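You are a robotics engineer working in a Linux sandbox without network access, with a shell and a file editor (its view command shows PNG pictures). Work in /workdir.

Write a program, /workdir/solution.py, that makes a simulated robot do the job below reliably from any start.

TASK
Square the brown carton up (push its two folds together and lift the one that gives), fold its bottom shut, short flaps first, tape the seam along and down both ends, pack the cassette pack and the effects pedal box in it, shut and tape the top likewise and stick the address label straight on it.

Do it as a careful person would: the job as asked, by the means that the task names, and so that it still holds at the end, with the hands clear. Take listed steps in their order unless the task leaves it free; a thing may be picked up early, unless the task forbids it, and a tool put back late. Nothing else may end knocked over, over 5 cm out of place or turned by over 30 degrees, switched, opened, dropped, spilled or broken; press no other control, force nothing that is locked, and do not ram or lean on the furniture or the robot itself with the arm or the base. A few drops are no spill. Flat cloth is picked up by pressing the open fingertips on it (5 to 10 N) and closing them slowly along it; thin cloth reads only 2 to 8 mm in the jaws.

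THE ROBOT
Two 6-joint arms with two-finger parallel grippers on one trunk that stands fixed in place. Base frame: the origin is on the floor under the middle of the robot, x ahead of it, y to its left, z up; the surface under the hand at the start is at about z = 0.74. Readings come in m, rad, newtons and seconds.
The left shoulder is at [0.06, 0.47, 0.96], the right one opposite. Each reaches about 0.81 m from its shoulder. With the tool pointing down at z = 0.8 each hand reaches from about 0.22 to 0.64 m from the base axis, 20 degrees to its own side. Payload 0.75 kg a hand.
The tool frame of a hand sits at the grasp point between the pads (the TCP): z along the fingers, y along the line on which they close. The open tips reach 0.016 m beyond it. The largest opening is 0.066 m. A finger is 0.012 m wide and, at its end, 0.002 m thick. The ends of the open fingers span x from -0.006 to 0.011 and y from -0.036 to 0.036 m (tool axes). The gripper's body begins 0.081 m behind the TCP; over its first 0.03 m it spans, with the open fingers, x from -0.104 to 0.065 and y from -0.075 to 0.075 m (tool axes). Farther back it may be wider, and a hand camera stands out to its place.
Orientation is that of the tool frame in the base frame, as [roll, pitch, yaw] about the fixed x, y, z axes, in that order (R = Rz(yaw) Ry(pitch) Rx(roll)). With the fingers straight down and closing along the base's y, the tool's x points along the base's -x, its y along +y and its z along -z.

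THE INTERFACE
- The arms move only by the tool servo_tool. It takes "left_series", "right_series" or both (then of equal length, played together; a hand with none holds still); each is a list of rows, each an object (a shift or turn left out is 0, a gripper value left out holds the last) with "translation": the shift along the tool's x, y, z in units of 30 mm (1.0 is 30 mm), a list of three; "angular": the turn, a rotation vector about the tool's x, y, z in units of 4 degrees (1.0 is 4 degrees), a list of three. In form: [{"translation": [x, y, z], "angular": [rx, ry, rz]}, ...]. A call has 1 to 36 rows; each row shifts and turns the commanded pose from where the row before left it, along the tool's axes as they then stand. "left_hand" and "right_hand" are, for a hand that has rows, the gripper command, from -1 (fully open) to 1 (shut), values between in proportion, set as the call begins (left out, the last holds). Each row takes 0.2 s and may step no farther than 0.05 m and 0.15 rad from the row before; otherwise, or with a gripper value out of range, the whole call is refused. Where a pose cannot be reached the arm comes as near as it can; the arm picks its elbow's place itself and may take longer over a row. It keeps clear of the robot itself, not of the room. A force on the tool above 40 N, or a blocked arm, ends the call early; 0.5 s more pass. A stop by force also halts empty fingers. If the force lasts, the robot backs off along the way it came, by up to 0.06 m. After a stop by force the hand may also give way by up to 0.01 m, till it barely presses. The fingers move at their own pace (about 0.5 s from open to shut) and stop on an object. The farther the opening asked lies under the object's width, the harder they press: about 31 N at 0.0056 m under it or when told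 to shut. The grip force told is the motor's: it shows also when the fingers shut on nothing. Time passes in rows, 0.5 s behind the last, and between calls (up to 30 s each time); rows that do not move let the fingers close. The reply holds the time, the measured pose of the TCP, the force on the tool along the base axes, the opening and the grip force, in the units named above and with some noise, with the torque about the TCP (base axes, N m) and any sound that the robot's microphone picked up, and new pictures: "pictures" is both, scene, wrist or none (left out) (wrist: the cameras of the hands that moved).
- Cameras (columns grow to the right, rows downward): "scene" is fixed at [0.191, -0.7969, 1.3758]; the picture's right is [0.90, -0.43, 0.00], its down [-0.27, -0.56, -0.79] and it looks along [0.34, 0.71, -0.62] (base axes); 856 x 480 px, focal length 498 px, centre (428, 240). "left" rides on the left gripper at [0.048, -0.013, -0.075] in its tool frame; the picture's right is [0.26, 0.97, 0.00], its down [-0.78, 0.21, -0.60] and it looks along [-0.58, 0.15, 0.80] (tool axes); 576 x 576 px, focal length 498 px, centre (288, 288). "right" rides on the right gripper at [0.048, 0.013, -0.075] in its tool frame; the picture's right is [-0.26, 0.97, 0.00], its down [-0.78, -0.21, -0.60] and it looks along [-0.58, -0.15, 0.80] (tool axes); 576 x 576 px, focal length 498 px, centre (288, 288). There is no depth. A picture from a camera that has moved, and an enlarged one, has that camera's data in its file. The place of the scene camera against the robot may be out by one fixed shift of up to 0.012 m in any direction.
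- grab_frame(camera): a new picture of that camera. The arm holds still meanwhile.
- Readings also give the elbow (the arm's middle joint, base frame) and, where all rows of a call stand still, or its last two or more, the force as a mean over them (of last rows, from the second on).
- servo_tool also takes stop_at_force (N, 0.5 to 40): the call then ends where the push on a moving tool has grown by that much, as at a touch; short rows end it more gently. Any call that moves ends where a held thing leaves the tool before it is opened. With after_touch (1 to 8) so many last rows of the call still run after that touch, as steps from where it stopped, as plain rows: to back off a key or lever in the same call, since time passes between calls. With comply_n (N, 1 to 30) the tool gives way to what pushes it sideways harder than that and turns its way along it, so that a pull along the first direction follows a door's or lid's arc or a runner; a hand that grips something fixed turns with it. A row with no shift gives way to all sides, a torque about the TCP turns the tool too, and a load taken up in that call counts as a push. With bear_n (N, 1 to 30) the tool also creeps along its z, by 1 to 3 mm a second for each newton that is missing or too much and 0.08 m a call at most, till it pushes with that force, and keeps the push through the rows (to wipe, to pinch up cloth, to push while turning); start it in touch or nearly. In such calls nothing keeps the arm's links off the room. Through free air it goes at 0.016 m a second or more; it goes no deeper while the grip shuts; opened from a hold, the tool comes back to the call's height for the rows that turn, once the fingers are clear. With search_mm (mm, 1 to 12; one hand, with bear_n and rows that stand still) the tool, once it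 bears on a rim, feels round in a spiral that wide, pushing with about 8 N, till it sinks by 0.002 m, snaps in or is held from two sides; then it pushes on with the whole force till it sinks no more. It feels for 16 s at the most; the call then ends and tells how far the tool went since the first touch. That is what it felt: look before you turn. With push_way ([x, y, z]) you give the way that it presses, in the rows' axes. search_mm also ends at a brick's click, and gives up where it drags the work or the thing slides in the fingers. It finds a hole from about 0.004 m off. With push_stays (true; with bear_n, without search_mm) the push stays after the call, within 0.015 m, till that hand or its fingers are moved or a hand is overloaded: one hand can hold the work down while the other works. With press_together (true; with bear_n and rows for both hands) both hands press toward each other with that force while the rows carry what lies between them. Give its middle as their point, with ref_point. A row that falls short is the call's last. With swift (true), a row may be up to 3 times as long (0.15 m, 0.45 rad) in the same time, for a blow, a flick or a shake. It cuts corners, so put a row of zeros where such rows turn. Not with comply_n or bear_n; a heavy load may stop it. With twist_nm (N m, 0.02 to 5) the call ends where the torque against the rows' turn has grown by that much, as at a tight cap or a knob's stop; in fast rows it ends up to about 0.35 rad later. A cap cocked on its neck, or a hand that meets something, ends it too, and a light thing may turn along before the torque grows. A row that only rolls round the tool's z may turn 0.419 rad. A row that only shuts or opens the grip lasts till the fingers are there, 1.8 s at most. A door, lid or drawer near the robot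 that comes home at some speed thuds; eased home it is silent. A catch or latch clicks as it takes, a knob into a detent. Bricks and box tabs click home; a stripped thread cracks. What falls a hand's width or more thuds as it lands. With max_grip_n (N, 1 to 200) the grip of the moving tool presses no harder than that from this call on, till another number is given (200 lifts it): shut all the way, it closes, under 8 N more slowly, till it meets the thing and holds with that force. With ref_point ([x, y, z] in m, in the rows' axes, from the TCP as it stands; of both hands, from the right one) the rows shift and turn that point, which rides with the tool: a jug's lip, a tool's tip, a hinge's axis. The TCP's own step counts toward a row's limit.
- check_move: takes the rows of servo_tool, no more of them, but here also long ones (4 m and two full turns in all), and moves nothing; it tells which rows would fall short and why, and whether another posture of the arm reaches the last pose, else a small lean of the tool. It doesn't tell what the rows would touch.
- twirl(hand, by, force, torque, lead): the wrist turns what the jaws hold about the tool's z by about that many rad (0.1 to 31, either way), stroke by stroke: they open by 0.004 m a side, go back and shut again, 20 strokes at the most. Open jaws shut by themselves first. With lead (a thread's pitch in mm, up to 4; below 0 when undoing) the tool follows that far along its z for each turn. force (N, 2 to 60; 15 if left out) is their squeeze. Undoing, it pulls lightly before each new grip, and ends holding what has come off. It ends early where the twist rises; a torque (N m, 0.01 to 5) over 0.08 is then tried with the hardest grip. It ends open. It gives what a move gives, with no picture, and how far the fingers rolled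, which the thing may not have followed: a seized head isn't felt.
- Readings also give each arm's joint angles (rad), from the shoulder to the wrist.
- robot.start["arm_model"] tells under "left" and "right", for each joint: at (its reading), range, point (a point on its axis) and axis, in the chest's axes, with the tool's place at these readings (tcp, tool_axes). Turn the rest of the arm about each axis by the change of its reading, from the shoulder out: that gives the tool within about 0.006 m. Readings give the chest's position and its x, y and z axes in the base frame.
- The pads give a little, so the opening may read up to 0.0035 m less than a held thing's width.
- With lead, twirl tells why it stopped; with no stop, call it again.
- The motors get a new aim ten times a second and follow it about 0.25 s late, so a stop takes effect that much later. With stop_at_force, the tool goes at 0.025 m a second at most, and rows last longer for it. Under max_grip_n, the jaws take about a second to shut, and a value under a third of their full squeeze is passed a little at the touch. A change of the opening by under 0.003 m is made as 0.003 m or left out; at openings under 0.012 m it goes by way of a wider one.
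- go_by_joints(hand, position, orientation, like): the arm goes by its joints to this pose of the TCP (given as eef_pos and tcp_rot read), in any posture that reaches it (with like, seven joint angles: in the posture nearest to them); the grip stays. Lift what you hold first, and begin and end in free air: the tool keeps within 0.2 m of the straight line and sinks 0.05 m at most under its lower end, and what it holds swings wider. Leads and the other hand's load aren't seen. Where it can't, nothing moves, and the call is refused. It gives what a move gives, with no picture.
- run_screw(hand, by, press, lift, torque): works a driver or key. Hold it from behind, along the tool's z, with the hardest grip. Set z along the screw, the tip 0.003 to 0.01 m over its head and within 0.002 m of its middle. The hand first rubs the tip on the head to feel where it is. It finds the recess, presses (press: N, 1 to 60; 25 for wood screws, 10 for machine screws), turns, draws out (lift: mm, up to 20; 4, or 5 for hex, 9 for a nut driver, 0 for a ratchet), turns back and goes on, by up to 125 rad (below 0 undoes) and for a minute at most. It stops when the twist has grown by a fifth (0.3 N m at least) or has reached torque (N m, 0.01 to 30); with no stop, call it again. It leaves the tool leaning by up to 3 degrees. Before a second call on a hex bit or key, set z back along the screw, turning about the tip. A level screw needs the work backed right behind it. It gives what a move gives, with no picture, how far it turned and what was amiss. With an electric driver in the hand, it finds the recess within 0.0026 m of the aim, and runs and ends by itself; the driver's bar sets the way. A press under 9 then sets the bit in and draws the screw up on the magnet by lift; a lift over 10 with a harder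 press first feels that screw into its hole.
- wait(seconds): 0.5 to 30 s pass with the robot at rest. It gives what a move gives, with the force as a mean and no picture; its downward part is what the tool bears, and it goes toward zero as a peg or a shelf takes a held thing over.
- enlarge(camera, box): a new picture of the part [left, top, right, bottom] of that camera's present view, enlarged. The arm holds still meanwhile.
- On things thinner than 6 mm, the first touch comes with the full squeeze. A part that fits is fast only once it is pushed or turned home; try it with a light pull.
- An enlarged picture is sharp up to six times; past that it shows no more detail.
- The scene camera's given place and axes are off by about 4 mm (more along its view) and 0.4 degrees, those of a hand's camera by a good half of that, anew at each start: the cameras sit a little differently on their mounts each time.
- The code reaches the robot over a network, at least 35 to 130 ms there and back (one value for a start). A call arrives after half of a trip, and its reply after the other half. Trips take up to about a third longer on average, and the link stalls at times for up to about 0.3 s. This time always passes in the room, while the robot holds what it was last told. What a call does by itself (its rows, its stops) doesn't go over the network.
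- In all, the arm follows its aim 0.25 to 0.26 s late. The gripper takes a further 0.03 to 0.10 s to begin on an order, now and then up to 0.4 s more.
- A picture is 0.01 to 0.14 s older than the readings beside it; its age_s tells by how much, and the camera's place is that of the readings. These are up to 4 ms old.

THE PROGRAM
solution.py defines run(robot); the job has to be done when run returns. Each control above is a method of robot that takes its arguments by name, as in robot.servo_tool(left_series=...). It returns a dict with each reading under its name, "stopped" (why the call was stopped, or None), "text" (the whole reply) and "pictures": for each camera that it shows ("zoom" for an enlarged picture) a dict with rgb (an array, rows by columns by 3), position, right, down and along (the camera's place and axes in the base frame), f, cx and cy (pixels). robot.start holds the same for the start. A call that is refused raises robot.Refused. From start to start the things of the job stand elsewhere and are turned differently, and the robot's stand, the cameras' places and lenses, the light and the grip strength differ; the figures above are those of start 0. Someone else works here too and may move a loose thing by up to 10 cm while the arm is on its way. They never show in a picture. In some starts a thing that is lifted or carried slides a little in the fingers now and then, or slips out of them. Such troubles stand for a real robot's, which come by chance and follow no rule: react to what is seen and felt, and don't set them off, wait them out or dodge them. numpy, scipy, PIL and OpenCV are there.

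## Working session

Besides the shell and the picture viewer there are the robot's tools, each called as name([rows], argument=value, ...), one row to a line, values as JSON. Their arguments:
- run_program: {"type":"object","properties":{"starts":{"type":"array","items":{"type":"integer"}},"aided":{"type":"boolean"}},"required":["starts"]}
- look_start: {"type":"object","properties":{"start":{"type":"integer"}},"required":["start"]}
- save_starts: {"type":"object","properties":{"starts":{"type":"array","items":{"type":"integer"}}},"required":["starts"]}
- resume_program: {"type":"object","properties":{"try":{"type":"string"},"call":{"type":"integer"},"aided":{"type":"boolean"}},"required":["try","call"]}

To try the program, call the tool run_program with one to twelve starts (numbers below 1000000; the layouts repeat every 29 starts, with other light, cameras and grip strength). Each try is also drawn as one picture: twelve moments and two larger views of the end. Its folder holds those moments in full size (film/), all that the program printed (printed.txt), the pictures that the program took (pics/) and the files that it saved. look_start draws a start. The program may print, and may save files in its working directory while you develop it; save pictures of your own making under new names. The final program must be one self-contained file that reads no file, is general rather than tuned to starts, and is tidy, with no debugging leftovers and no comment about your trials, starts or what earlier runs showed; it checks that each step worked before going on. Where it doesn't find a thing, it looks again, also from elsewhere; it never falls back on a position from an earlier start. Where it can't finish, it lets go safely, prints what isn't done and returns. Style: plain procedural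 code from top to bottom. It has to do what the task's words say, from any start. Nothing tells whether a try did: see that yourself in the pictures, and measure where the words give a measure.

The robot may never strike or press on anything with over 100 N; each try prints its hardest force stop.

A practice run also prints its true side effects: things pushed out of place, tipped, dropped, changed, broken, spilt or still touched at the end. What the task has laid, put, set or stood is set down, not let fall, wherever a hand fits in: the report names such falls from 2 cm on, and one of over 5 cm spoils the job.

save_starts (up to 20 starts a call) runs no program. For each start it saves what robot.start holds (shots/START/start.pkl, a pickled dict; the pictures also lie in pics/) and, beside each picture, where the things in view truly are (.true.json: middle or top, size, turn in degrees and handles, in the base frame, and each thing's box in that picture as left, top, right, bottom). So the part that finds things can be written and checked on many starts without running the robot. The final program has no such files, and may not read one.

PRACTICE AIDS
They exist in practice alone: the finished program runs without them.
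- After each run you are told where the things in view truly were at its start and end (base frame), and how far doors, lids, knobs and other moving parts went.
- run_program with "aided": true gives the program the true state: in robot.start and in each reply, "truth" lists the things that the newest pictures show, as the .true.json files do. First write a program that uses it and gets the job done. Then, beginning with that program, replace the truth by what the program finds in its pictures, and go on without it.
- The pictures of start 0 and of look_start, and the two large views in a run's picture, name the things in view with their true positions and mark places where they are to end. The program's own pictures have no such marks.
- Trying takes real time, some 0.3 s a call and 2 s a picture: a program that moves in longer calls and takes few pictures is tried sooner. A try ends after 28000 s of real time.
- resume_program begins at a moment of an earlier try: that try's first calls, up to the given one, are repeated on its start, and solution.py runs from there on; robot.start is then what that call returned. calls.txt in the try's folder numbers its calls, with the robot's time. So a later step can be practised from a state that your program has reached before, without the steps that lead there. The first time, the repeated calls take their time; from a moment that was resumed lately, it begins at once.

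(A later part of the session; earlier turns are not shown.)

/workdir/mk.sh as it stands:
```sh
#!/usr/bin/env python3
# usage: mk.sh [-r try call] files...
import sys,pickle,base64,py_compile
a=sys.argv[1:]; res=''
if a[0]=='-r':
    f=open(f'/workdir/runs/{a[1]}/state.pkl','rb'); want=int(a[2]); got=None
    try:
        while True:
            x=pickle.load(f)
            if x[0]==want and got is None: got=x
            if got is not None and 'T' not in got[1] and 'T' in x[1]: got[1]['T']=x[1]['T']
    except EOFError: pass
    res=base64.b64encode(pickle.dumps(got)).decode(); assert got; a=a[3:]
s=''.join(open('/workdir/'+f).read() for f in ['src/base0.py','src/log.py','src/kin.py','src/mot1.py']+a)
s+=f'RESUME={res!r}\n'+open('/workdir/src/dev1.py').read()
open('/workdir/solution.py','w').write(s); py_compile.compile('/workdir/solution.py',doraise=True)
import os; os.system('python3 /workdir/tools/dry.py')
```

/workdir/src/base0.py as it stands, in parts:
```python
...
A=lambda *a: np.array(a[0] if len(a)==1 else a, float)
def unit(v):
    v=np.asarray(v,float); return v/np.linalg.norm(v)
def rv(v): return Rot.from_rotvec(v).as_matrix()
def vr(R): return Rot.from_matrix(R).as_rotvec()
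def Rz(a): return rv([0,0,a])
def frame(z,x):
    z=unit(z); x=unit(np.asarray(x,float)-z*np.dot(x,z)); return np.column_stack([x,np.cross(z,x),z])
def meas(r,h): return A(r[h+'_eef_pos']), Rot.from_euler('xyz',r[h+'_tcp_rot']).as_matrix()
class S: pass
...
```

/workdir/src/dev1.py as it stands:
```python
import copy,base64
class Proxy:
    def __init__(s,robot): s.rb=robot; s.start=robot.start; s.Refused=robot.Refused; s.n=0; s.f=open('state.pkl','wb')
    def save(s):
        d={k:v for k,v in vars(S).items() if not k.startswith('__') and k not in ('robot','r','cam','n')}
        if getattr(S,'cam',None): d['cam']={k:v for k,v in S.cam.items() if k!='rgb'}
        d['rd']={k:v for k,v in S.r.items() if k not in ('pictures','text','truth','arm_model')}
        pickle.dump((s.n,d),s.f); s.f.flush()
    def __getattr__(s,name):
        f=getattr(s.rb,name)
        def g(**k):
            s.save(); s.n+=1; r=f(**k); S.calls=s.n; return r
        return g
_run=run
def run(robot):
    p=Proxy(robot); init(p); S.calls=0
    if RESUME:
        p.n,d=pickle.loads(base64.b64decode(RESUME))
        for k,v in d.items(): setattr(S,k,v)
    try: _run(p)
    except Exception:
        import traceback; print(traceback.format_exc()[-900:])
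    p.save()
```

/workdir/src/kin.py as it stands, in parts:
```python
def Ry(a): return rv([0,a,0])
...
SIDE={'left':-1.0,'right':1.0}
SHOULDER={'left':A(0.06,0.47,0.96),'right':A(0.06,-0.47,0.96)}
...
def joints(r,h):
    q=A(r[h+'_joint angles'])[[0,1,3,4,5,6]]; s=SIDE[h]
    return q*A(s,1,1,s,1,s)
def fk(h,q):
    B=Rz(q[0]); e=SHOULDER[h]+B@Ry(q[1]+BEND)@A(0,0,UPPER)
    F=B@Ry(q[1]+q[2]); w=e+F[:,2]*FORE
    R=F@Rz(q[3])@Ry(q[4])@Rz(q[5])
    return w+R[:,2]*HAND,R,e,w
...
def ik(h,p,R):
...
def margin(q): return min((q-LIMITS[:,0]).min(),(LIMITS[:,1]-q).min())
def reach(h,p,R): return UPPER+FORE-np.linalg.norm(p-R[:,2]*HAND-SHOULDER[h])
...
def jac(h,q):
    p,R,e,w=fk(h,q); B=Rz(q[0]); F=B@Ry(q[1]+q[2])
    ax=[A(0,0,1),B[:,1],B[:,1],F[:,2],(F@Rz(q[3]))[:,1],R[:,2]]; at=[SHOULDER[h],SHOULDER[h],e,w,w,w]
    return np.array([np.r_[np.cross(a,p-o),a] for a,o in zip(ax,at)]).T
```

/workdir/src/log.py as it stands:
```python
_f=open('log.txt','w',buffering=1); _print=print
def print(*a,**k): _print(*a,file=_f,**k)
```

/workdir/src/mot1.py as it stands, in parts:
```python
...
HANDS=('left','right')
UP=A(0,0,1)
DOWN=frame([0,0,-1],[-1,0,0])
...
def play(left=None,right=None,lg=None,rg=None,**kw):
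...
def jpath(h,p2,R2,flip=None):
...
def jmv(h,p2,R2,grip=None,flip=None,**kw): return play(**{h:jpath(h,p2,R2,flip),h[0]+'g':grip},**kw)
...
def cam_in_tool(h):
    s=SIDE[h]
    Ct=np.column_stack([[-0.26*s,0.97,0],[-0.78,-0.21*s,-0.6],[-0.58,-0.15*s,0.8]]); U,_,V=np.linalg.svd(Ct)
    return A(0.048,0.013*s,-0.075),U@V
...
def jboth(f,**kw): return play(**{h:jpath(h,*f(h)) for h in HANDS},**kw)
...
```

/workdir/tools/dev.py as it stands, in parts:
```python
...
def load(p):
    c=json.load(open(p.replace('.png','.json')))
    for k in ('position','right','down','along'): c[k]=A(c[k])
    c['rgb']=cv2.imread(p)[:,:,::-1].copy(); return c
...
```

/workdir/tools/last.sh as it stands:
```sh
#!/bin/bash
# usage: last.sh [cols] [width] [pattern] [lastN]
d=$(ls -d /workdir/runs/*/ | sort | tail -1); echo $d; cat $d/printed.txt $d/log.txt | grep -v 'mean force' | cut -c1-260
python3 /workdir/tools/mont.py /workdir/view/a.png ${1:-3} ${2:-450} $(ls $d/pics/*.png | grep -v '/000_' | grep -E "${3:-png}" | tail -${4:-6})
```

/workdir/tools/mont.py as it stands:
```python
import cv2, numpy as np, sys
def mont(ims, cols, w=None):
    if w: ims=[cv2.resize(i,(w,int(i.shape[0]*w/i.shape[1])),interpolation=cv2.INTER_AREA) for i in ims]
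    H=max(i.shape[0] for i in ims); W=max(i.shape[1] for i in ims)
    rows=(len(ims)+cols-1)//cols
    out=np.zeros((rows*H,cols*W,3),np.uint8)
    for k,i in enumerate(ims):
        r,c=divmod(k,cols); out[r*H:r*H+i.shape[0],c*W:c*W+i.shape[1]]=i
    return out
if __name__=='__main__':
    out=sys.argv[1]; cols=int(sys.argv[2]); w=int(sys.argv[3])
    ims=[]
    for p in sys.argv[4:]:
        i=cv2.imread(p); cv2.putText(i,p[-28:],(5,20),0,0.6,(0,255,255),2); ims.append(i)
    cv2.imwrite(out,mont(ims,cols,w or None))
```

View /workdir/view/a.png

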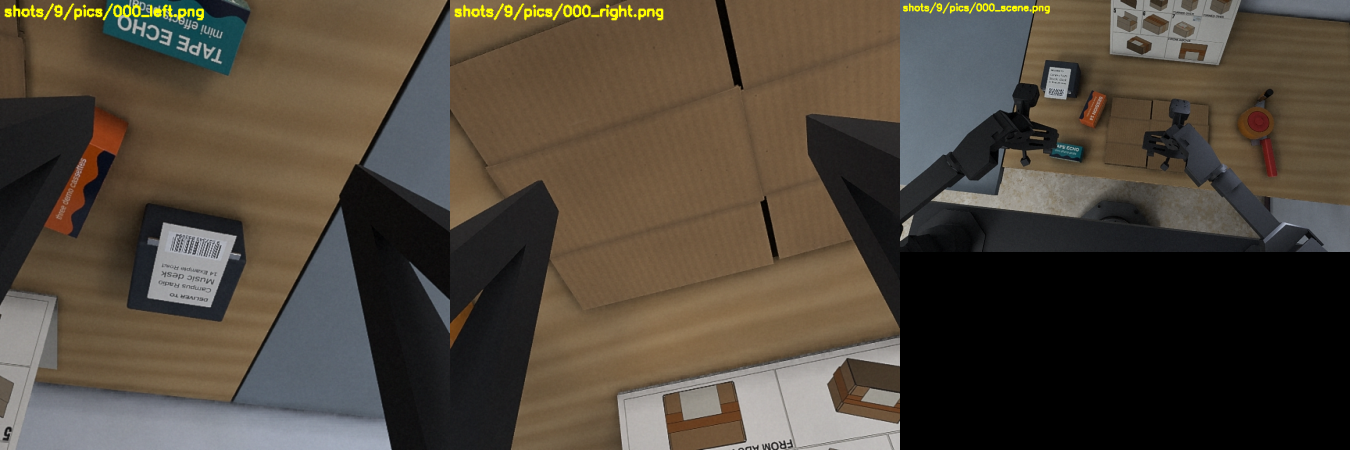

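```bash
cd /workdir && cat > exp/cal1.py <<'E'
def run(robot):
    rng=np.random.default_rng(1); L=A(0.76,-0.15,0.83); out=[]
    park={h:(A(0.33,-SIDE[h]*0.42,1.05),DOWN) for h in HANDS}
    jboth(lambda h:park[h],lg=-1,rg=-1)
    r=robot.grab_frame(camera='scene'); out.append(('scene',r['pictures']['scene'],None,None))
    r=robot.enlarge(camera='scene',box=[330,0,758,240]); out.append(('scene',r['pictures']['zoom'],None,None))
    for h in HANDS:
        pc,Ct=cam_in_tool(h); n=0
        while n<28:
            pos=A(rng.uniform(0.25,0.5),-SIDE[h]*rng.uniform(-0.15,0.35)-0.1,rng.uniform(0.92,1.15))
            al=unit(L+rng.normal(0,0.05,3)-pos); x=rv(al*rng.uniform(0,6.28))@unit(np.cross(al,UP))
            R=np.column_stack([x,np.cross(al,x),al])@Ct.T; p=pos-R@pc
            s=ik(h,p,R)
            if not s or margin(s[0])<0.15 or reach(h,p,R)<0.01 or abs(s[0][4])<0.2 or abs(s[0][3])>2: continue
            P=jpath(h,p,R,0)
            K=A([[0,0.036,0.016],[0,-0.036,0.016],[0.065,0,-0.075],[-0.104,0,-0.1],[0,0.075,-0.08],[0,-0.075,-0.08],[0,0,-0.2]])
            W=np.concatenate([a+K@b.T for a,b in P])
            if W[:,2].min()<0.87 or W[:,0].max()>0.6 or W[:,0].min()<0.17 or len(P)>30 or min(reach(h,*x) for x in P)<0.004: continue
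            try: play(**{h:P})
            except RuntimeError: print('bad'); continue
            r=robot.grab_frame(camera=h); n+=1
            out.append((h,r['pictures'][h],{k:v for k,v in r.items() if k.startswith(h)},S.way[h].copy()))
        jmv(h,*park[h],flip=0)
    pickle.dump(out,open('cal.pkl','wb'))
E
./mk.sh exp/cal1.py
```

```text
dry ok
```

run_program(starts=[9,38], aided=true)

```text
start 9: the program ran to its end; ended at 217 s after 117 calls; force stops 0; side effects: none; picture: runs/050_start9/film.png
truly, at the start (base frame, m): brown carton middle [0.49, -0.055, 0.742], turned -90.0 degrees; cassette pack middle [0.548, 0.108, 0.775], turned 164.0 degrees; brown carton inside top [0.445, -0.055, 0.818], turned -90.0 degrees; effects pedal box middle [0.387, 0.18, 0.764], turned -94.0 degrees; address label middle [0.62, 0.24, 0.815], turned -90.0 degrees; brown carton back bottom flap middle [0.401, -0.205, 0.751], turned to 0.0 degrees (shut 90.0, open 0.0); brown carton front bottom flap middle [0.401, -0.055, 0.742], turned to 0.0 degrees (shut 90.0, open 0.0); brown carton back wall middle [0.49, -0.205, 0.751], turned to 178.0 degrees (shut 90.0, open 0.0); brown carton left bottom flap middle [0.405, -0.025, 0.748], turned to 0.0 degrees (shut 90.0, open 0.0); brown carton left wall middle [0.49, -0.025, 0.748], turned to 2.0 degrees (shut 90.0, open 0.0); brown carton back top flap middle [0.579, -0.205, 0.751], turned to 0.0 degrees (shut 90.0, open 0.0); brown carton front top flap middle [0.579, -0.055, 0.742], turned to 0.0 degrees (shut 90.0, open 0.0); brown carton left top flap middle [0.575, -0.025, 0.748], turned to 0.0 degrees (shut 90.0, open 0.0); label feeder middle [0.646, 0.24, 0.777], turned -90.0 degrees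; red tape gun middle [0.529, -0.486, 0.769], turned 10.0 degrees
truly, at the end (base frame, m): cassette pack middle [0.548, 0.108, 0.775], turned 164.0 degrees; brown carton inside top [0.445, -0.055, 0.818], turned -90.0 degrees; effects pedal box middle [0.387, 0.18, 0.764], turned -94.0 degrees; address label middle [0.62, 0.24, 0.815], turned -90.0 degrees; brown carton right bottom flap middle [0.405, -0.235, 0.744], turned to -0.0 degrees (shut 90.0, open 0.0); red tape gun middle [0.529, -0.486, 0.769], turned 10.0 degrees; brown carton back bottom flap middle [0.401, -0.205, 0.751], turned to 0.0 degrees (shut 90.0, open 0.0); brown carton right wall middle [0.49, -0.235, 0.744], turned to 2.0 degrees (shut 90.0, open 0.0); brown carton back wall middle [0.49, -0.205, 0.751], turned to 178.0 degrees (shut 90.0, open 0.0); brown carton right top flap middle [0.575, -0.235, 0.744], turned to -0.0 degrees (shut 90.0, open 0.0); brown carton back top flap middle [0.579, -0.205, 0.751], turned to 0.0 degrees (shut 90.0, open 0.0)
truly, parts that move: brown carton back bottom flap turns from 90 (shut) to 0 (open) degrees: 0 at the start, 0 to 0 on the way, 0 at the end; brown carton front bottom flap turns from 90 (shut) to 0 (open) degrees: 0 at the start, 0 to 0 on the way, 0 at the end; brown carton back wall turns from 90 (shut) to 0 (open) degrees: 178 at the start, 178 to 178 on the way, 178 at the end; brown carton left bottom flap turns from 90 (shut) to 0 (open) degrees: 0 at the start, 0 to 0 on the way, 0 at the end; brown carton left wall turns from 90 (shut) to 0 (open) degrees: 2 at the start, 2 to 2 on the way, 2 at the end; brown carton back top flap turns from 90 (shut) to 0 (open) degrees: 0 at the start, 0 to 0 on the way, 0 at the end; brown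 carton front top flap turns from 90 (shut) to 0 (open) degrees: 0 at the start, 0 to 0 on the way, 0 at the end; brown carton left top flap turns from 90 (shut) to 0 (open) degrees: 0 at the start, 0 to 0 on the way, 0 at the end

start 38: the program ran to its end; ended at 222 s after 117 calls; force stops 0; side effects: none; picture: runs/050_start38/film.png
truly, at the start (base frame, m): brown carton middle [0.49, -0.055, 0.742], turned -90.0 degrees; cassette pack middle [0.548, 0.108, 0.775], turned 164.0 degrees; brown carton inside top [0.445, -0.055, 0.818], turned -90.0 degrees; effects pedal box middle [0.387, 0.18, 0.764], turned -94.0 degrees; address label middle [0.62, 0.24, 0.815], turned -90.0 degrees; brown carton left bottom flap middle [0.405, -0.025, 0.748], turned to 0.0 degrees (shut 90.0, open 0.0); brown carton front bottom flap middle [0.401, -0.055, 0.742], turned to 0.0 degrees (shut 90.0, open 0.0); brown carton back bottom flap middle [0.401, -0.205, 0.751], turned to 0.0 degrees (shut 90.0, open 0.0); brown carton left wall middle [0.49, -0.025, 0.748], turned to 2.0 degrees (shut 90.0, open 0.0); brown carton back wall middle [0.49, -0.205, 0.751], turned to 178.0 degrees (shut 90.0, open 0.0); label feeder middle [0.646, 0.24, 0.777], turned -90.0 degrees; brown carton left top flap middle [0.575, -0.025, 0.748], turned to 0.0 degrees (shut 90.0, open 0.0); brown carton front top flap middle [0.579, -0.055, 0.742], turned to 0.0 degrees (shut 90.0, open 0.0)
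truly, at the end (base frame, m): cassette pack middle [0.548, 0.108, 0.775], turned 164.0 degrees; brown carton inside top [0.445, -0.055, 0.818], turned -90.0 degrees; effects pedal box middle [0.387, 0.18, 0.764], turned -94.0 degrees; address label middle [0.62, 0.24, 0.815], turned -90.0 degrees; red tape gun middle [0.529, -0.486, 0.769], turned 10.0 degrees; brown carton right bottom flap middle [0.405, -0.235, 0.744], turned to -0.0 degrees (shut 90.0, open 0.0); brown carton back bottom flap middle [0.401, -0.205, 0.751], turned to 0.0 degrees (shut 90.0, open 0.0); brown carton right wall middle [0.49, -0.235, 0.744], turned to 2.0 degrees (shut 90.0, open 0.0); brown carton back wall middle [0.49, -0.205, 0.751], turned to 178.0 degrees (shut 90.0, open 0.0); brown carton right top flap middle [0.575, -0.235, 0.744], turned to -0.0 degrees (shut 90.0, open 0.0); brown carton back top flap middle [0.579, -0.205, 0.751], turned to 0.0 degrees (shut 90.0, open 0.0)
truly, parts that move: brown carton left bottom flap turns from 90 (shut) to 0 (open) degrees: 0 at the start, 0 to 0 on the way, 0 at the end; brown carton front bottom flap turns from 90 (shut) to 0 (open) degrees: 0 at the start, 0 to 0 on the way, 0 at the end; brown carton back bottom flap turns from 90 (shut) to 0 (open) degrees: 0 at the start, 0 to 0 on the way, 0 at the end; brown carton left wall turns from 90 (shut) to 0 (open) degrees: 2 at the start, 2 to 2 on the way, 2 at the end; brown carton back wall turns from 90 (shut) to 0 (open) degrees: 178 at the start, 178 to 178 on the way, 178 at the end; brown carton left top flap turns from 90 (shut) to 0 (open) degrees: 0 at the start, 0 to 0 on the way, 0 at the end; brown carton front top flap turns from 90 (shut) to 0 (open) degrees: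 0 at the start, 0 to 0 on the way, 0 at the end; brown carton back top flap turns from 90 (shut) to 0 (open) degrees: 0 at the start, 0 to 0 on the way, 0 at the end
```

```bash
cd /workdir && tools/last.sh 6 220 png 18 | tail -8
```

```text
/workdir/runs/050_start9/
```

View /workdir/view/a.png

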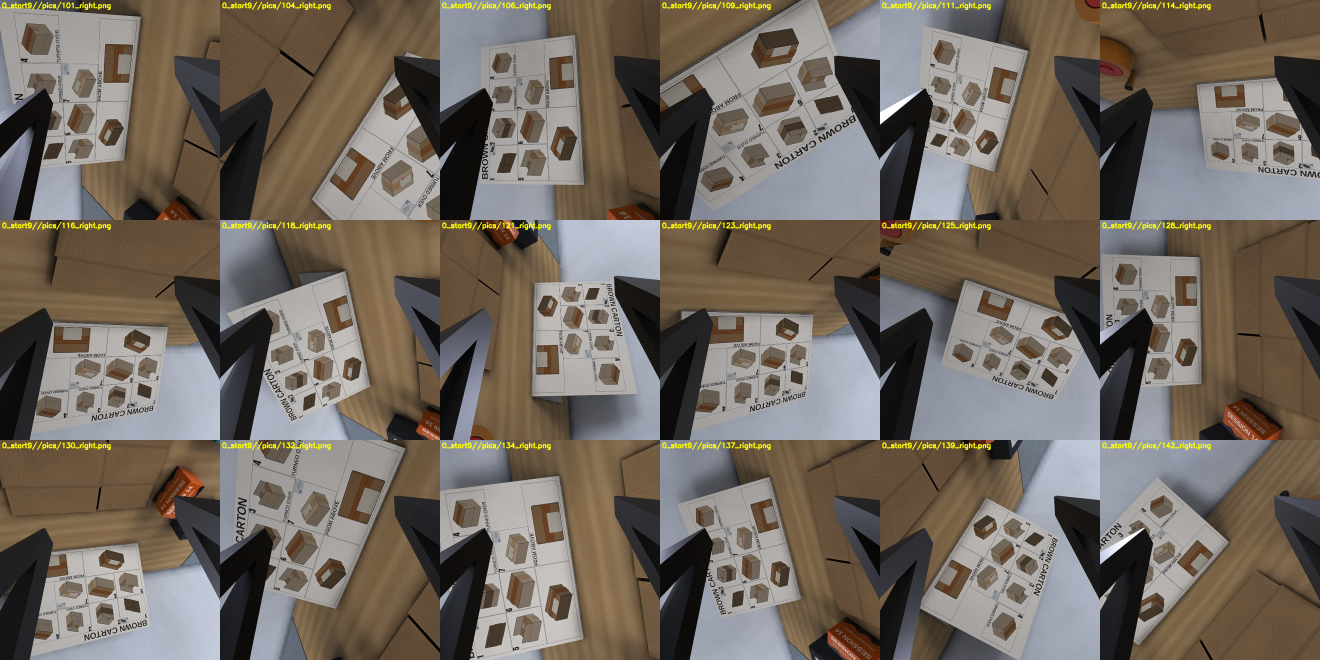

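```bash
cd /workdir && cat > tools/cal.py <<'E'
import sys; sys.argv=sys.argv[:]
exec(open('/workdir/src/base0.py').read()+open('/workdir/src/kin.py').read())
from scipy.optimize import least_squares
from scipy.sparse import lil_matrix
run=sys.argv[1]; D=pickle.load(open(f'/workdir/runs/{run}/cal.pkl','rb'))
sift=cv2.SIFT_create(3000,contrastThreshold=0.02)
def gray(c): return cv2.cvtColor(np.ascontiguousarray(c['rgb']),cv2.COLOR_RGB2GRAY)
def Rc(c):
    U,_,V=np.linalg.svd(np.column_stack([c['right'],c['down'],c['along']])); return U@V
def K(c): return A([[c['f'],0,c['cx']-.5],[0,c['f'],c['cy']-.5],[0,0,1]])
# plane guess
from numpy.linalg import inv
O=A(0.76,-0.15,0.83); best=None
def Hp(c,O,E,R=None,p=None):
    R=Rc(c) if R is None else R; p=A(c['position']) if p is None else p
    return K(c)@R.T@np.column_stack([E[:,0],E[:,1],O-p])
E=frame([-0.85,0,0.5],[0,-1,0]); E=np.column_stack([E[:,0],-E[:,1],-E[:,2]])
T=A([[0.0006,0,-0.3],[0,0.0006,-0.24],[0,0,1]])
W=[cv2.warpPerspective(gray(d[1]),Hp(d[1],O,E)@T,(1000,800),flags=cv2.WARP_INVERSE_MAP|cv2.INTER_CUBIC) for d in D]
F=[sift.detectAndCompute(w,None) for w in W]
bf=cv2.BFMatcher()
def match(i,j):
    m=[a for a,b in bf.knnMatch(F[i][1],F[j][1],k=2) if a.distance<0.8*b.distance]
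    if len(m)<12: return None
    a=A([F[i][0][x.queryIdx].pt for x in m]); b=A([F[j][0][x.trainIdx].pt for x in m])
    H,ok=cv2.findHomography(a,b,cv2.RANSAC,2.0)
    if H is None or ok.sum()<25: return None
    ok=ok.ravel()>0; s=np.random.default_rng(0).permutation(np.where(ok)[0])[:60]
    f=lambda k,x:cv2.perspectiveTransform(x[None],Hp(D[k][1],O,E)@T)[0]
    return f(i,a[s]),f(j,b[s])
n=len(D); M={}
for i in range(1,n):
    for j in sorted(set([1,(i+7)%n,(i+15)%n,(i+29)%n,(i+1)%n])-{0,i}):
        m=match(i,j)
        if m: M[i,j]=m
print(len(M),'pairs; per view',np.bincount(np.ravel(list(M)),minlength=n))
pickle.dump((M,[(d[0],{k:v for k,v in d[1].items() if k!='rgb'},d[2],d[3]) for d in D]),open(f'/workdir/runs/{run}/M.pkl','wb'))
cv2.imwrite('/workdir/view/a.png',np.hstack([cv2.resize(W[k],(400,320)) for k in (1,5,40)]))
E
time python3 tools/cal.py 050_start9; python3 tools/cal.py 050_start38
```

```text
277 pairs; per view [ 0 60  9  9  9  9  9  8  9  9  9  9  9  9  9  8  9  9  9  9  9  9  9  9  9  9  9  9  9  7  8  9  9  9  9  9  9  9  9  9  9  9  9  8  8  9  9  9  9  9  9  8  8  9  9  9  9  8]
277 pairs; per view [ 0 60  9  9  9  9  9  8  9  9  9  9  9  9  9  8  9  9  9  9  9  9  9  9  9  9  9  9  9  7  8  9  9  9  9  9  9  9  9  9  9  9  9  8  8  9  9  9  9  9  9  8  8  9  9  9  9  8]
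real	0m47.835s
user	1m15.330s
sys	0m2.269s
```

View /workdir/view/a.png

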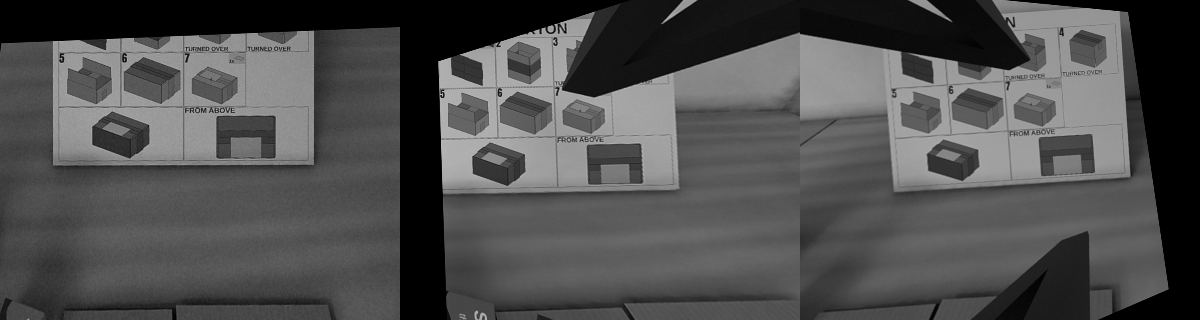

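```bash
cd /workdir && cat > tools/cal2.py <<'E'
import sys
exec(open('/workdir/src/base0.py').read()+open('/workdir/src/kin.py').read())
from scipy.optimize import least_squares
from scipy.sparse import lil_matrix
run=sys.argv[1]; M,D=pickle.load(open(f'/workdir/runs/{run}/M.pkl','rb')); n=len(D)
def Rc(c):
    U,_,V=np.linalg.svd(np.column_stack([c['right'],c['down'],c['along']])); return U@V
R0=[Rc(d[1]) for d in D]; P0=[A(d[1]['position']) for d in D]
def nrm(c,x): return np.column_stack([(x[:,0]+.5-c['cx'])/c['f'],(x[:,1]+.5-c['cy'])/c['f'],np.ones(len(x))])
N={k:(nrm(D[k[0]][1],a[:30]),nrm(D[k[1]][1],b[:30])) for k,(a,b) in M.items()}
def unpack(x):
    y=x[3:].reshape(n,6); return unit([-0.85+x[0],x[1],0.5]),x[2],[P0[i]+y[i,:3] for i in range(n)],Rot.from_rotvec(y[:,3:]).as_matrix()@A(R0),y
sig=A([[0.003]*3+[0.004]*3 if d[0]=='scene' else [0.01]*3+[0.06]*3 for d in D])
def f(x):
    nn,d0,P,R,y=unpack(x); O=A(0.76,-0.15,0.83)+nn*d0; out=[]
    for (i,j),(a,b) in N.items():
        r=a@R[i].T; X=P[i]+r*(((O-P[i])@nn)/(r@nn))[:,None]; z=(X-P[j])@R[j]
        out.append(((z[:,:2]/z[:,2:]-b[:,:2])*498/0.4).ravel())
    return np.concatenate(out+[(y/sig).ravel()])
x=np.zeros(3+6*n); m=len(f(x)); J=lil_matrix((m,len(x)),dtype=int); k=0
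for (i,j),(a,b) in N.items():
    e=k+2*len(a); J[k:e,:3]=1; J[k:e,3+6*i:9+6*i]=1; J[k:e,3+6*j:9+6*j]=1; k=e
for i in range(6*n): J[k+i,3+i]=1
from scipy.optimize._numdiff import approx_derivative,group_columns
G=group_columns(J)
for it in range(12):
    r=f(x); w=1/np.sqrt(1+(r/(2 if it>4 else 100))**2); w[k:]=1
    Jx=approx_derivative(f,x,sparsity=(J,G),method='2-point').multiply(w[:,None]).tocsr()
    x=x-np.linalg.solve((Jx.T@Jx).toarray(),Jx.T@(r*w))
print('rms px',np.median(abs(f(x)[:k]))*0.4*1.48)
nn,d0,P,R,y=unpack(x); print(nn,d0,y[1])
out=[]
for i,d in enumerate(D):
    if d[0]=='scene': continue
    h=d[0]; p,Rt=meas(d[2],h); dR=R[i]@R0[i].T; pt=P[i]+dR@(p-P0[i]); q=joints(d[2],h)
    e=np.r_[pt-p,vr(dR)]; out.append((h,q,e,d[3],d[2]))
    if i%4==0: print(h[0],np.degrees(q).round(0),'tcp',(e[:3]*1000).round(1),'rot in tool',np.degrees(Rt.T@e[3:]).round(1),'dq',np.degrees(np.linalg.solve(jac(h,q),e)).round(1))
pickle.dump(out,open(f'/workdir/runs/{run}/E.pkl','wb'))
E
time python3 tools/cal2.py 050_start9; python3 tools/cal2.py 050_start38
```

```text
rms px 0.20574287192506574
[-0.8649 -0.003   0.5019] -0.06413806559453175 [-0.0019  0.0056  0.0042 -0.0032  0.0025  0.0026]
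rms px 0.23407374701471534
[-0.8661 -0.0057  0.4998] -0.07129258485147788 [ 0.0017  0.0064 -0.0026  0.0001 -0.001   0.0035]Traceback (most recent call last):
  File "/workdir/tools/cal2.py", line 35, in <module>
    h=d[0]; p,Rt=meas(d[2],h); dR=R[i]@R0[i].T; pt=P[i]+dR@(p-P0[i]); q=joints(d[2],h)
                 ~~~~^^^^^^^^
  File "<string>", line 12, in meas
KeyError: 'left_eef_pos'

real	0m4.698s
user	0m4.392s
sys	0m0.185s
Traceback (most recent call last):
  File "/workdir/tools/cal2.py", line 35, in <module>
    h=d[0]; p,Rt=meas(d[2],h); dR=R[i]@R0[i].T; pt=P[i]+dR@(p-P0[i]); q=joints(d[2],h)
                 ~~~~^^^^^^^^
  File "<string>", line 12, in meas
KeyError: 'left_eef_pos'
```

```bash
cd /workdir && python3 - <<'E'
s=open('tools/cal2.py').read()
s=s.replace("out=[]\nfor i,d in enumerate(D):","""out=[]
ST={}; fh=open(f'/workdir/runs/{run}/state.pkl','rb')
try:
    while True: a=pickle.load(fh); ST.setdefault(a[0],a[1]['rd'])
except EOFError: pass
GR=[int(l.split()[0]) for l in open(f'/workdir/runs/{run}/calls.txt') if 'grab_frame' in l or 'enlarge' in l]
for i,d in enumerate(D):
    d=(d[0],d[1],ST[GR[i]],d[3])""")
open('tools/cal2.py','w').write(s)
E
python3 tools/cal2.py 050_start9; python3 tools/cal2.py 050_start38
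```

```text
rms px 0.20574287192506574
[-0.8649 -0.003   0.5019] -0.06413806559453175 [-0.0019  0.0056  0.0042 -0.0032  0.0025  0.0026]
l [-63.  45.  52.  75.  30. 155.] tcp [-6.9 -3.4  0.7] rot in tool [0.1 1.3 1.2] dq [-0.5 -0.6  1.5  3.  -0.9 -1.9]
l [-45.  29.  59. -29.  63. -12.] tcp [ 0.4 -1.7 -2.8] rot in tool [-2.  -0.7  0.3] dq [-0.9  0.2 -0.4  2.8 -0.5 -1.7]
l [-57.  37.  77.  56.  51.   1.] tcp [-2.5 -7.1  4.4] rot in tool [-1.8 -0.7  1. ] dq [-0.9  0.1 -0.1  2.3 -0.  -1.1]
l [-35.  -6. 105. -21.  58.  19.] tcp [ 1.  -0.5 -1.1] rot in tool [-1.9  0.2  0.5] dq [-1.1  0.  -0.1  2.6 -0.7 -1.9]
l [-54.  21.  76.  -8.  27. -75.] tcp [-2.1  0.1 -0.9] rot in tool [ 0.1 -0.7  1.5] dq [-0.5 -0.3  0.7  2.1 -0.7 -0.6]
l [-66.   1. 103.  46.  70.  -1.] tcp [ 1.  -6.3  5.6] rot in tool [-2.  -0.8  0.4] dq [-1.   0.5 -0.7  2.1  0.1 -0.9]
l [-40.  -2. 105. -41.  43.   4.] tcp [ 0.5  0.  -3.1] rot in tool [-1.6 -0.1  1. ] dq [-0.7  0.1 -0.1  2.8 -0.7 -1.5]
r [ 40.   4. 101. -56.  51. -45.] tcp [ 1.9  2.1 -5.1] rot in tool [-0.7 -1.8  3.3] dq [-0.7  0.3 -0.3  2.4 -1.4  1.4]
r [ 30. -26. 127. -36.  43. -43.] tcp [ 2.   5.1 -4. ] rot in tool [-0.4 -1.6  3.7] dq [-0.5  0.6  0.1  1.9 -1.8  2.2]
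r [ 34.   6.  94. -48.  52. -51.] tcp [ 1.6  2.8 -4.5] rot in tool [-0.5 -1.9  3.4] dq [-0.6  0.3 -0.3  2.4 -1.2  1.7]
r [  45.   -5.  146. -109.   59.   20.] tcp [ 1.9 -5.1 -5.3] rot in tool [-2.5 -0.4  2.9] dq [-1.2 -0.3 -0.5  1.9 -2.2  1.1]
r [-19.  -4. 132.  80.  82. -26.] tcp [7.6 2.3 5. ] rot in tool [-1.3 -2.5  2.5] dq [ 0.9 -0.9  0.4  2.7 -2.3  2.8]
r [42. -9. 98.  1. 69. 16.] tcp [-0.4  7.5 -2.4] rot in tool [-1.8 -0.7  3.1] dq [ 0.1  0.1  0.6  1.6 -2.   2.5]
r [ -3.  -3. 115.  65.  68. -25.] tcp [6.5 3.7 4.3] rot in tool [-1.1 -2.2  3.1] dq [ 0.5 -0.1  0.2  2.2 -2.   2.5]
rms px 0.23407374701471534
[-0.8661 -0.0057  0.4998] -0.07129258485147788 [ 0.0017  0.0064 -0.0026  0.0001 -0.001   0.0035]
l [-63.  45.  52.  75.  30. 155.] tcp [-4.9 -7.7  4.8] rot in tool [0.2 1.1 1.7] dq [-0.6  0.7 -1.7 -0.3 -0.1  2.4]
l [-45.  28.  59. -29.  63. -12.] tcp [-0.4  0.6 -3.2] rot in tool [-2.1 -0.6  0.7] dq [-0.8 -0.3  0.4  2.8 -0.6 -1.1]
l [-57.  37.  77.  55.  51.   1.] tcp [-0.9 -2.2  3.1] rot in tool [-1.8 -0.4  1.2] dq [-0.6 -0.2  0.8  2.7 -0.3 -1.1]
l [-35.  -6. 105. -20.  58.  19.] tcp [-0.5  3.8 -2.1] rot in tool [-2.1  0.3  0.8] dq [-0.8 -0.6  0.7  2.8 -0.7 -1.3]
l [-54.  21.  77.  -8.  26. -75.] tcp [-2.2 -2.9  1.2] rot in tool [-0.  -0.7  1.7] dq [-0.7  0.1 -0.4  3.   0.  -1.4]
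l [-66.   1. 103.  46.  70.  -1.] tcp [ 0.3 -0.6  4.2] rot in tool [-2.2 -0.5  0.7] dq [-0.8 -0.4  0.7  2.5 -0.2 -1. ]
l [-40.  -2. 106. -42.  44.   5.] tcp [-2.2  1.1 -3.2] rot in tool [-1.8 -0.1  1.2] dq [-1.  -0.4  0.4  3.2 -0.8 -1.8]
r [ 40.   4. 101. -56.  50. -46.] tcp [ 1. -3. -2.] rot in tool [-0.6 -1.8  3.3] dq [-1.2 -0.5  0.2  2.7 -1.6  0.7]
r [ 29. -26. 127. -35.  43. -44.] tcp [ 0.2 -1.5 -0.6] rot in tool [-0.6 -1.6  3.6] dq [-1.8 -0.5  0.1  3.6 -1.5 -0.5]
r [ 34.   7.  94. -48.  52. -51.] tcp [ 0.9 -2.1 -2.2] rot in tool [-0.4 -1.8  3.3] dq [-1.1 -0.4  0.3  2.6 -1.5  0.9]
r [  45.   -4.  146. -109.   59.   21.] tcp [ -2.  -10.2  -6.5] rot in tool [-2.4 -0.1  3. ] dq [-1.2 -0.8  0.8  1.5 -1.7  1.9]
r [-19.  -3. 132.  80.  82. -26.] tcp [ 7.5 -6.3  6.1] rot in tool [-1.8 -2.   2.3] dq [-0.9 -0.  -0.3  1.9 -0.2  2.2]
r [42. -8. 98.  2. 69. 15.] tcp [-1.7  5.6  4.9] rot in tool [-2.2 -0.4  3. ] dq [-0.3 -0.1 -0.6  2.2 -0.3  1.9]
r [ -3.  -3. 116.  65.  68. -25.] tcp [ 6.2 -3.4  7.8] rot in tool [-1.5 -1.8  2.9] dq [-0.9 -0.1 -0.4  1.9 -0.1  2.1]
```

```bash
cd /workdir && cat > tools/cal3.py <<'E'
import sys
exec(open('/workdir/src/base0.py').read()+open('/workdir/src/kin.py').read())
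def grav(h,q):
    p,R,e,w=fk(h,q); J=jac(h,q); B=Rz(q[0]); F=B@Ry(q[1]+q[2]); s=SHOULDER[h]
    ax=J[3:].T; at=[s,s,e,w,w,w]
    ms=[(1,0.8,(s+e)/2),(2,0.7,(e+w)/2),(5,0.8,w+R@A(-0.008,0,0.09))]
    return A([sum(ax[j]@np.cross(c-at[j],[0,0,-9.81*m]) for k,m,c in ms if k>=j) for j in range(6)])
def skew(v): return A([[0,-v[2],v[1]],[v[2],0,-v[0]],[-v[1],v[0],0]])
for run in sys.argv[2:]:
    E=pickle.load(open(f'/workdir/runs/{run}/E.pkl','rb')); opt=sys.argv[1]
    rows=[];rhs=[]; names=[]
    for h,q,e,way,rd in E:
        J=jac(h,q); p,R=fk(h,q)[:2]; g=grav(h,q); c=p-A(0.7,-0.15,0.85)
        blocks={'off':J}
        if 'g' in opt: blocks['g']=(J*g)[:,1:5]
        if 's' in opt: blocks['s']=(J*np.tanh(g/0.05))[:,3:6]
        if 'w' in opt: blocks['w']=J*way
        if 't' in opt: blocks['t']=np.block([[R,np.zeros((3,3))],[np.zeros((3,3)),R]])[:,:5]
        if 'b' in opt: blocks['b']=np.block([[np.eye(3),-skew(p-SHOULDER[h])],[np.zeros((3,3)),np.eye(3)]])[:,:5]
        X=np.hstack(list(blocks.values())); Z=np.zeros_like(X)
        G=np.block([[np.eye(3),-skew(c),c[:,None]],[np.zeros((3,3)),np.eye(3),np.zeros((3,1))]])
        rows.append(np.hstack([X,Z,G] if h=='left' else [Z,X,G])); rhs.append(e)
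    W=np.tile([1,1,1,0.3,0.3,0.3],len(rows)); X=np.vstack(rows); y=np.concatenate(rhs)
    x=np.linalg.solve((X.T*W**2)@X+np.eye(X.shape[1])*(0.001/0.03)**2,(X.T*W**2)@y); r=(y-X@x).reshape(-1,6)
    print(run,opt,'resid mm',(r[:,:3].std(0)*1000).round(1),'deg',np.degrees(r[:,3:].std(0)).round(2),'gauge',(x[-7:]*1000).round(1))
    k=0
    for h in 'lr':
        s=''
        for n,b in blocks.items():
            v=x[k:k+b.shape[1]]; k+=b.shape[1]; s+=f' {n} {np.r_[v[:3]*1000,np.degrees(v[3:])].round(1) if n in "tb" else np.degrees(v).round(2)}'
        print('   ',h,s)
E
for o in o og ogt ogstw; do python3 tools/cal3.py $o 050_start9 050_start38; done
```

```text
050_start9 o resid mm [0.9 1.7 1. ] deg [0.13 0.12 0.12] gauge [-0.1  5.1  4.4  3.2 -4.2  5.4 -7.6]
    l  off [-0.79  0.35 -0.02  2.07 -0.74 -1.  ]
    r  off [-0.69 -0.13  0.58  2.1  -1.13  1.9 ]
050_start38 o resid mm [0.9 1.3 1. ] deg [0.08 0.14 0.11] gauge [ 3.8  0.6  2.1  1.2 -3.5  3.8 11.5]
    l  off [-0.55  0.29  0.18  2.22 -0.6  -0.63]
    r  off [-0.42 -0.02  0.2   2.33 -0.99  1.84]
050_start9 og resid mm [0.9 1.7 1. ] deg [0.12 0.13 0.13] gauge [ 0.6  5.4  4.9  3.3 -5.1  5.8 -7.3]
    l  off [-0.83  0.33 -0.34  2.05 -0.75 -1.01] g [ 0.   0.1  0.1 -0. ]
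    r  off [-0.67 -0.34  0.5   2.09 -1.15  1.95] g [ 0.03  0.06  0.16 -0.11]
050_start38 og resid mm [0.8 1.2 1. ] deg [0.08 0.13 0.12] gauge [ 3.3  0.5  1.6  1.3 -2.6  3.5 11. ]
    l  off [-0.54  0.38  0.72  2.27 -0.56 -0.65] g [-0.01 -0.16 -0.04 -0.17]
    r  off [-0.44  0.11  0.65  2.31 -0.96  1.81] g [-0.02 -0.16 -0.05  0.09]
050_start9 ogt resid mm [0.3 0.5 0.5] deg [0.06 0.08 0.06] gauge [-3.   3.   5.3 -0.7 -2.6  4.  -3.6]
    l  off [-0.62  0.07  0.63  2.07 -0.72 -0.81] g [ 0.01 -0.1   0.1   0.03] t [-3.1  1.3  2.4 -0.2  0.1]
    r  off [-0.63  0.16  0.1   2.1  -1.16  1.97] g [-0.01  0.03  0.14 -0.01] t [ 0.1  0.   5.   0.  -0.2]
050_start38 ogt resid mm [0.4 0.5 0.6] deg [0.05 0.09 0.06] gauge [ 3.9  3.8  1.5  2.4 -1.7  7.3  6. ]
    l  off [-0.69  0.19  0.36  2.1  -0.7  -0.5 ] g [-0.   -0.07  0.01 -0.03] t [ 1.4 -0.4  0.9 -0.2  0.1]
    r  off [-0.7  -0.05  0.44  2.09 -1.1   1.87] g [ 0.   -0.05  0.04 -0.02] t [ 2.6  2.4 -2.6 -0.1  0.1]
050_start9 ogstw resid mm [0.3 0.4 0.5] deg [0.05 0.07 0.06] gauge [-3.2  2.9  5.1 -0.7 -2.2  3.8 -3.1]
    l  off [-0.61  0.14  0.63  2.07 -0.73 -0.81] g [ 0.   -0.11 -0.09  0.05] s [ 0.03 -0.01 -0.04] w [-0.01 -0.01 -0.03 -0.05 -0.02 -0.01] t [-3.2  1.2  2.4 -0.2  0.1]
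    r  off [-0.63  0.19  0.05  2.11 -1.17  1.96] g [-0.01  0.04  0.01  0.02] s [ 0.02 -0.02  0.01] w [-0.01  0.   -0.01 -0.05 -0.02 -0.01] t [ 0.  -0.   5.2  0.  -0.2]
050_start38 ogstw resid mm [0.4 0.5 0.6] deg [0.04 0.08 0.06] gauge [ 3.8  3.7  1.4  2.6 -1.5  7.1  6.2]
    l  off [-0.68  0.27  0.27  2.09 -0.71 -0.49] g [-0.01 -0.05 -0.12 -0.07] s [ 0.02  0.   -0.07] w [-0.02  0.    0.   -0.02  0.   -0.01] t [ 1.4 -0.4  0.7 -0.2  0.1]
    r  off [-0.69 -0.    0.42  2.09 -1.1   1.85] g [-0.   -0.06 -0.04  0.04] s [ 0.01 -0.02  0.02] w [-0.02  0.01 -0.01 -0.03 -0.01 -0.  ] t [ 2.7  2.4 -2.6 -0.1  0.1]
```

```bash
cd /workdir && python3 tools/mont.py view/a.png 6 300 $(for i in $(seq 0 28); do echo shots/$i/pics/000_scene.png; done)
```

```text
(no output)
```

View /workdir/view/a.png

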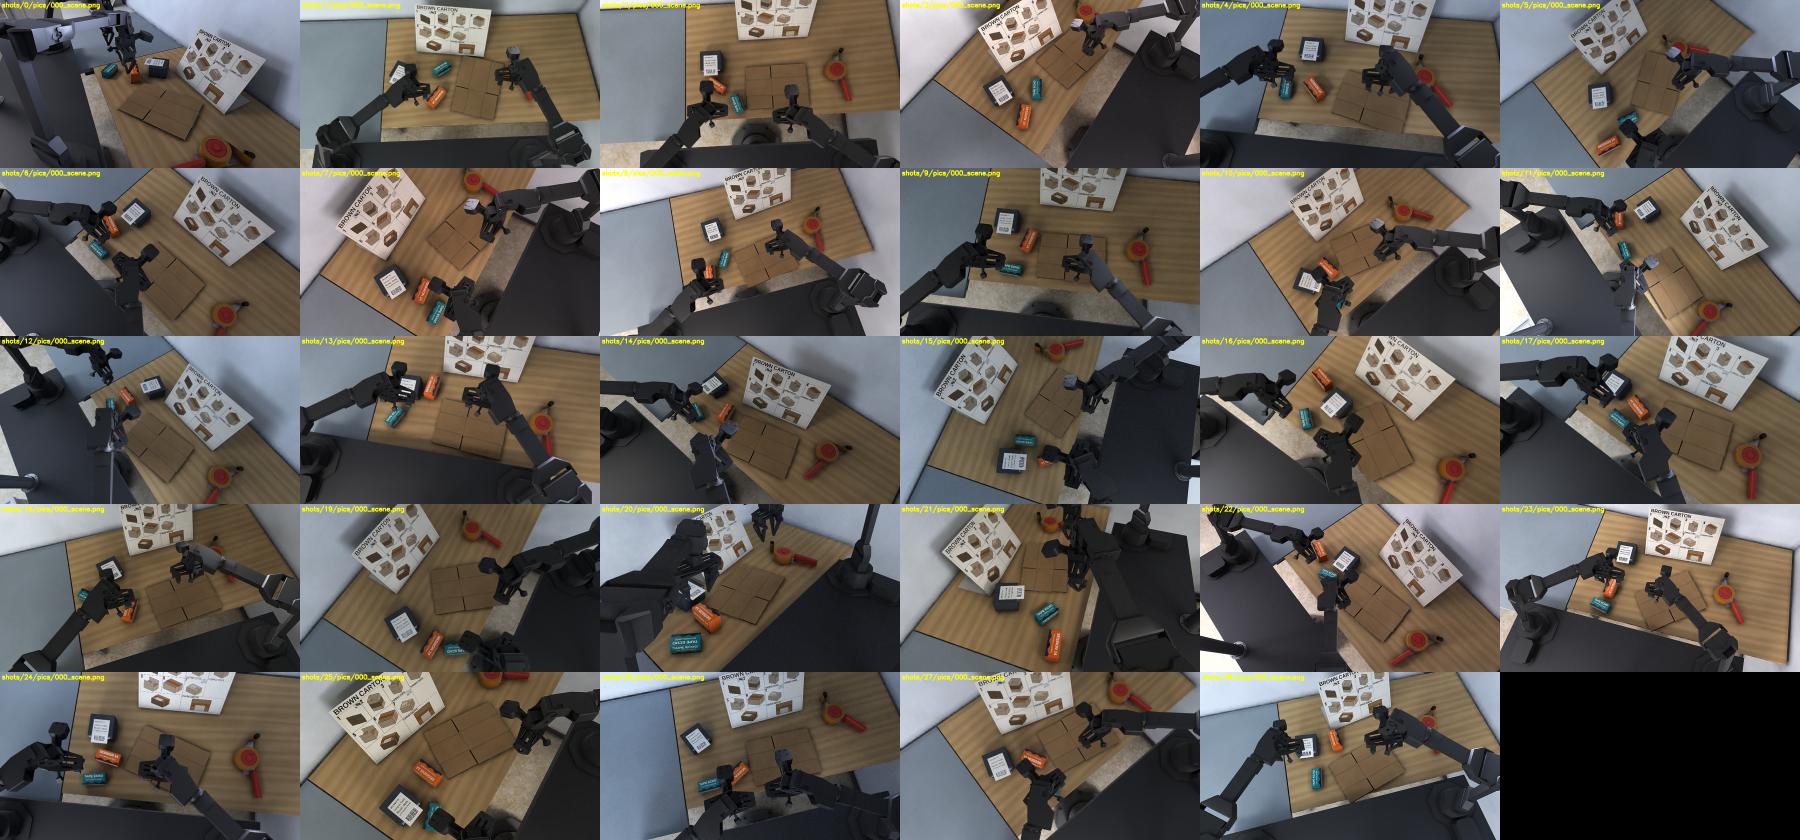

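```bash
cd /workdir && sed -i 's/while n<28/while n<15/; s/box=\[330,0,758,240\]/box=[214,0,700,272]/' exp/cal1.py && ./mk.sh exp/cal1.py
```

```text
dry ok
```

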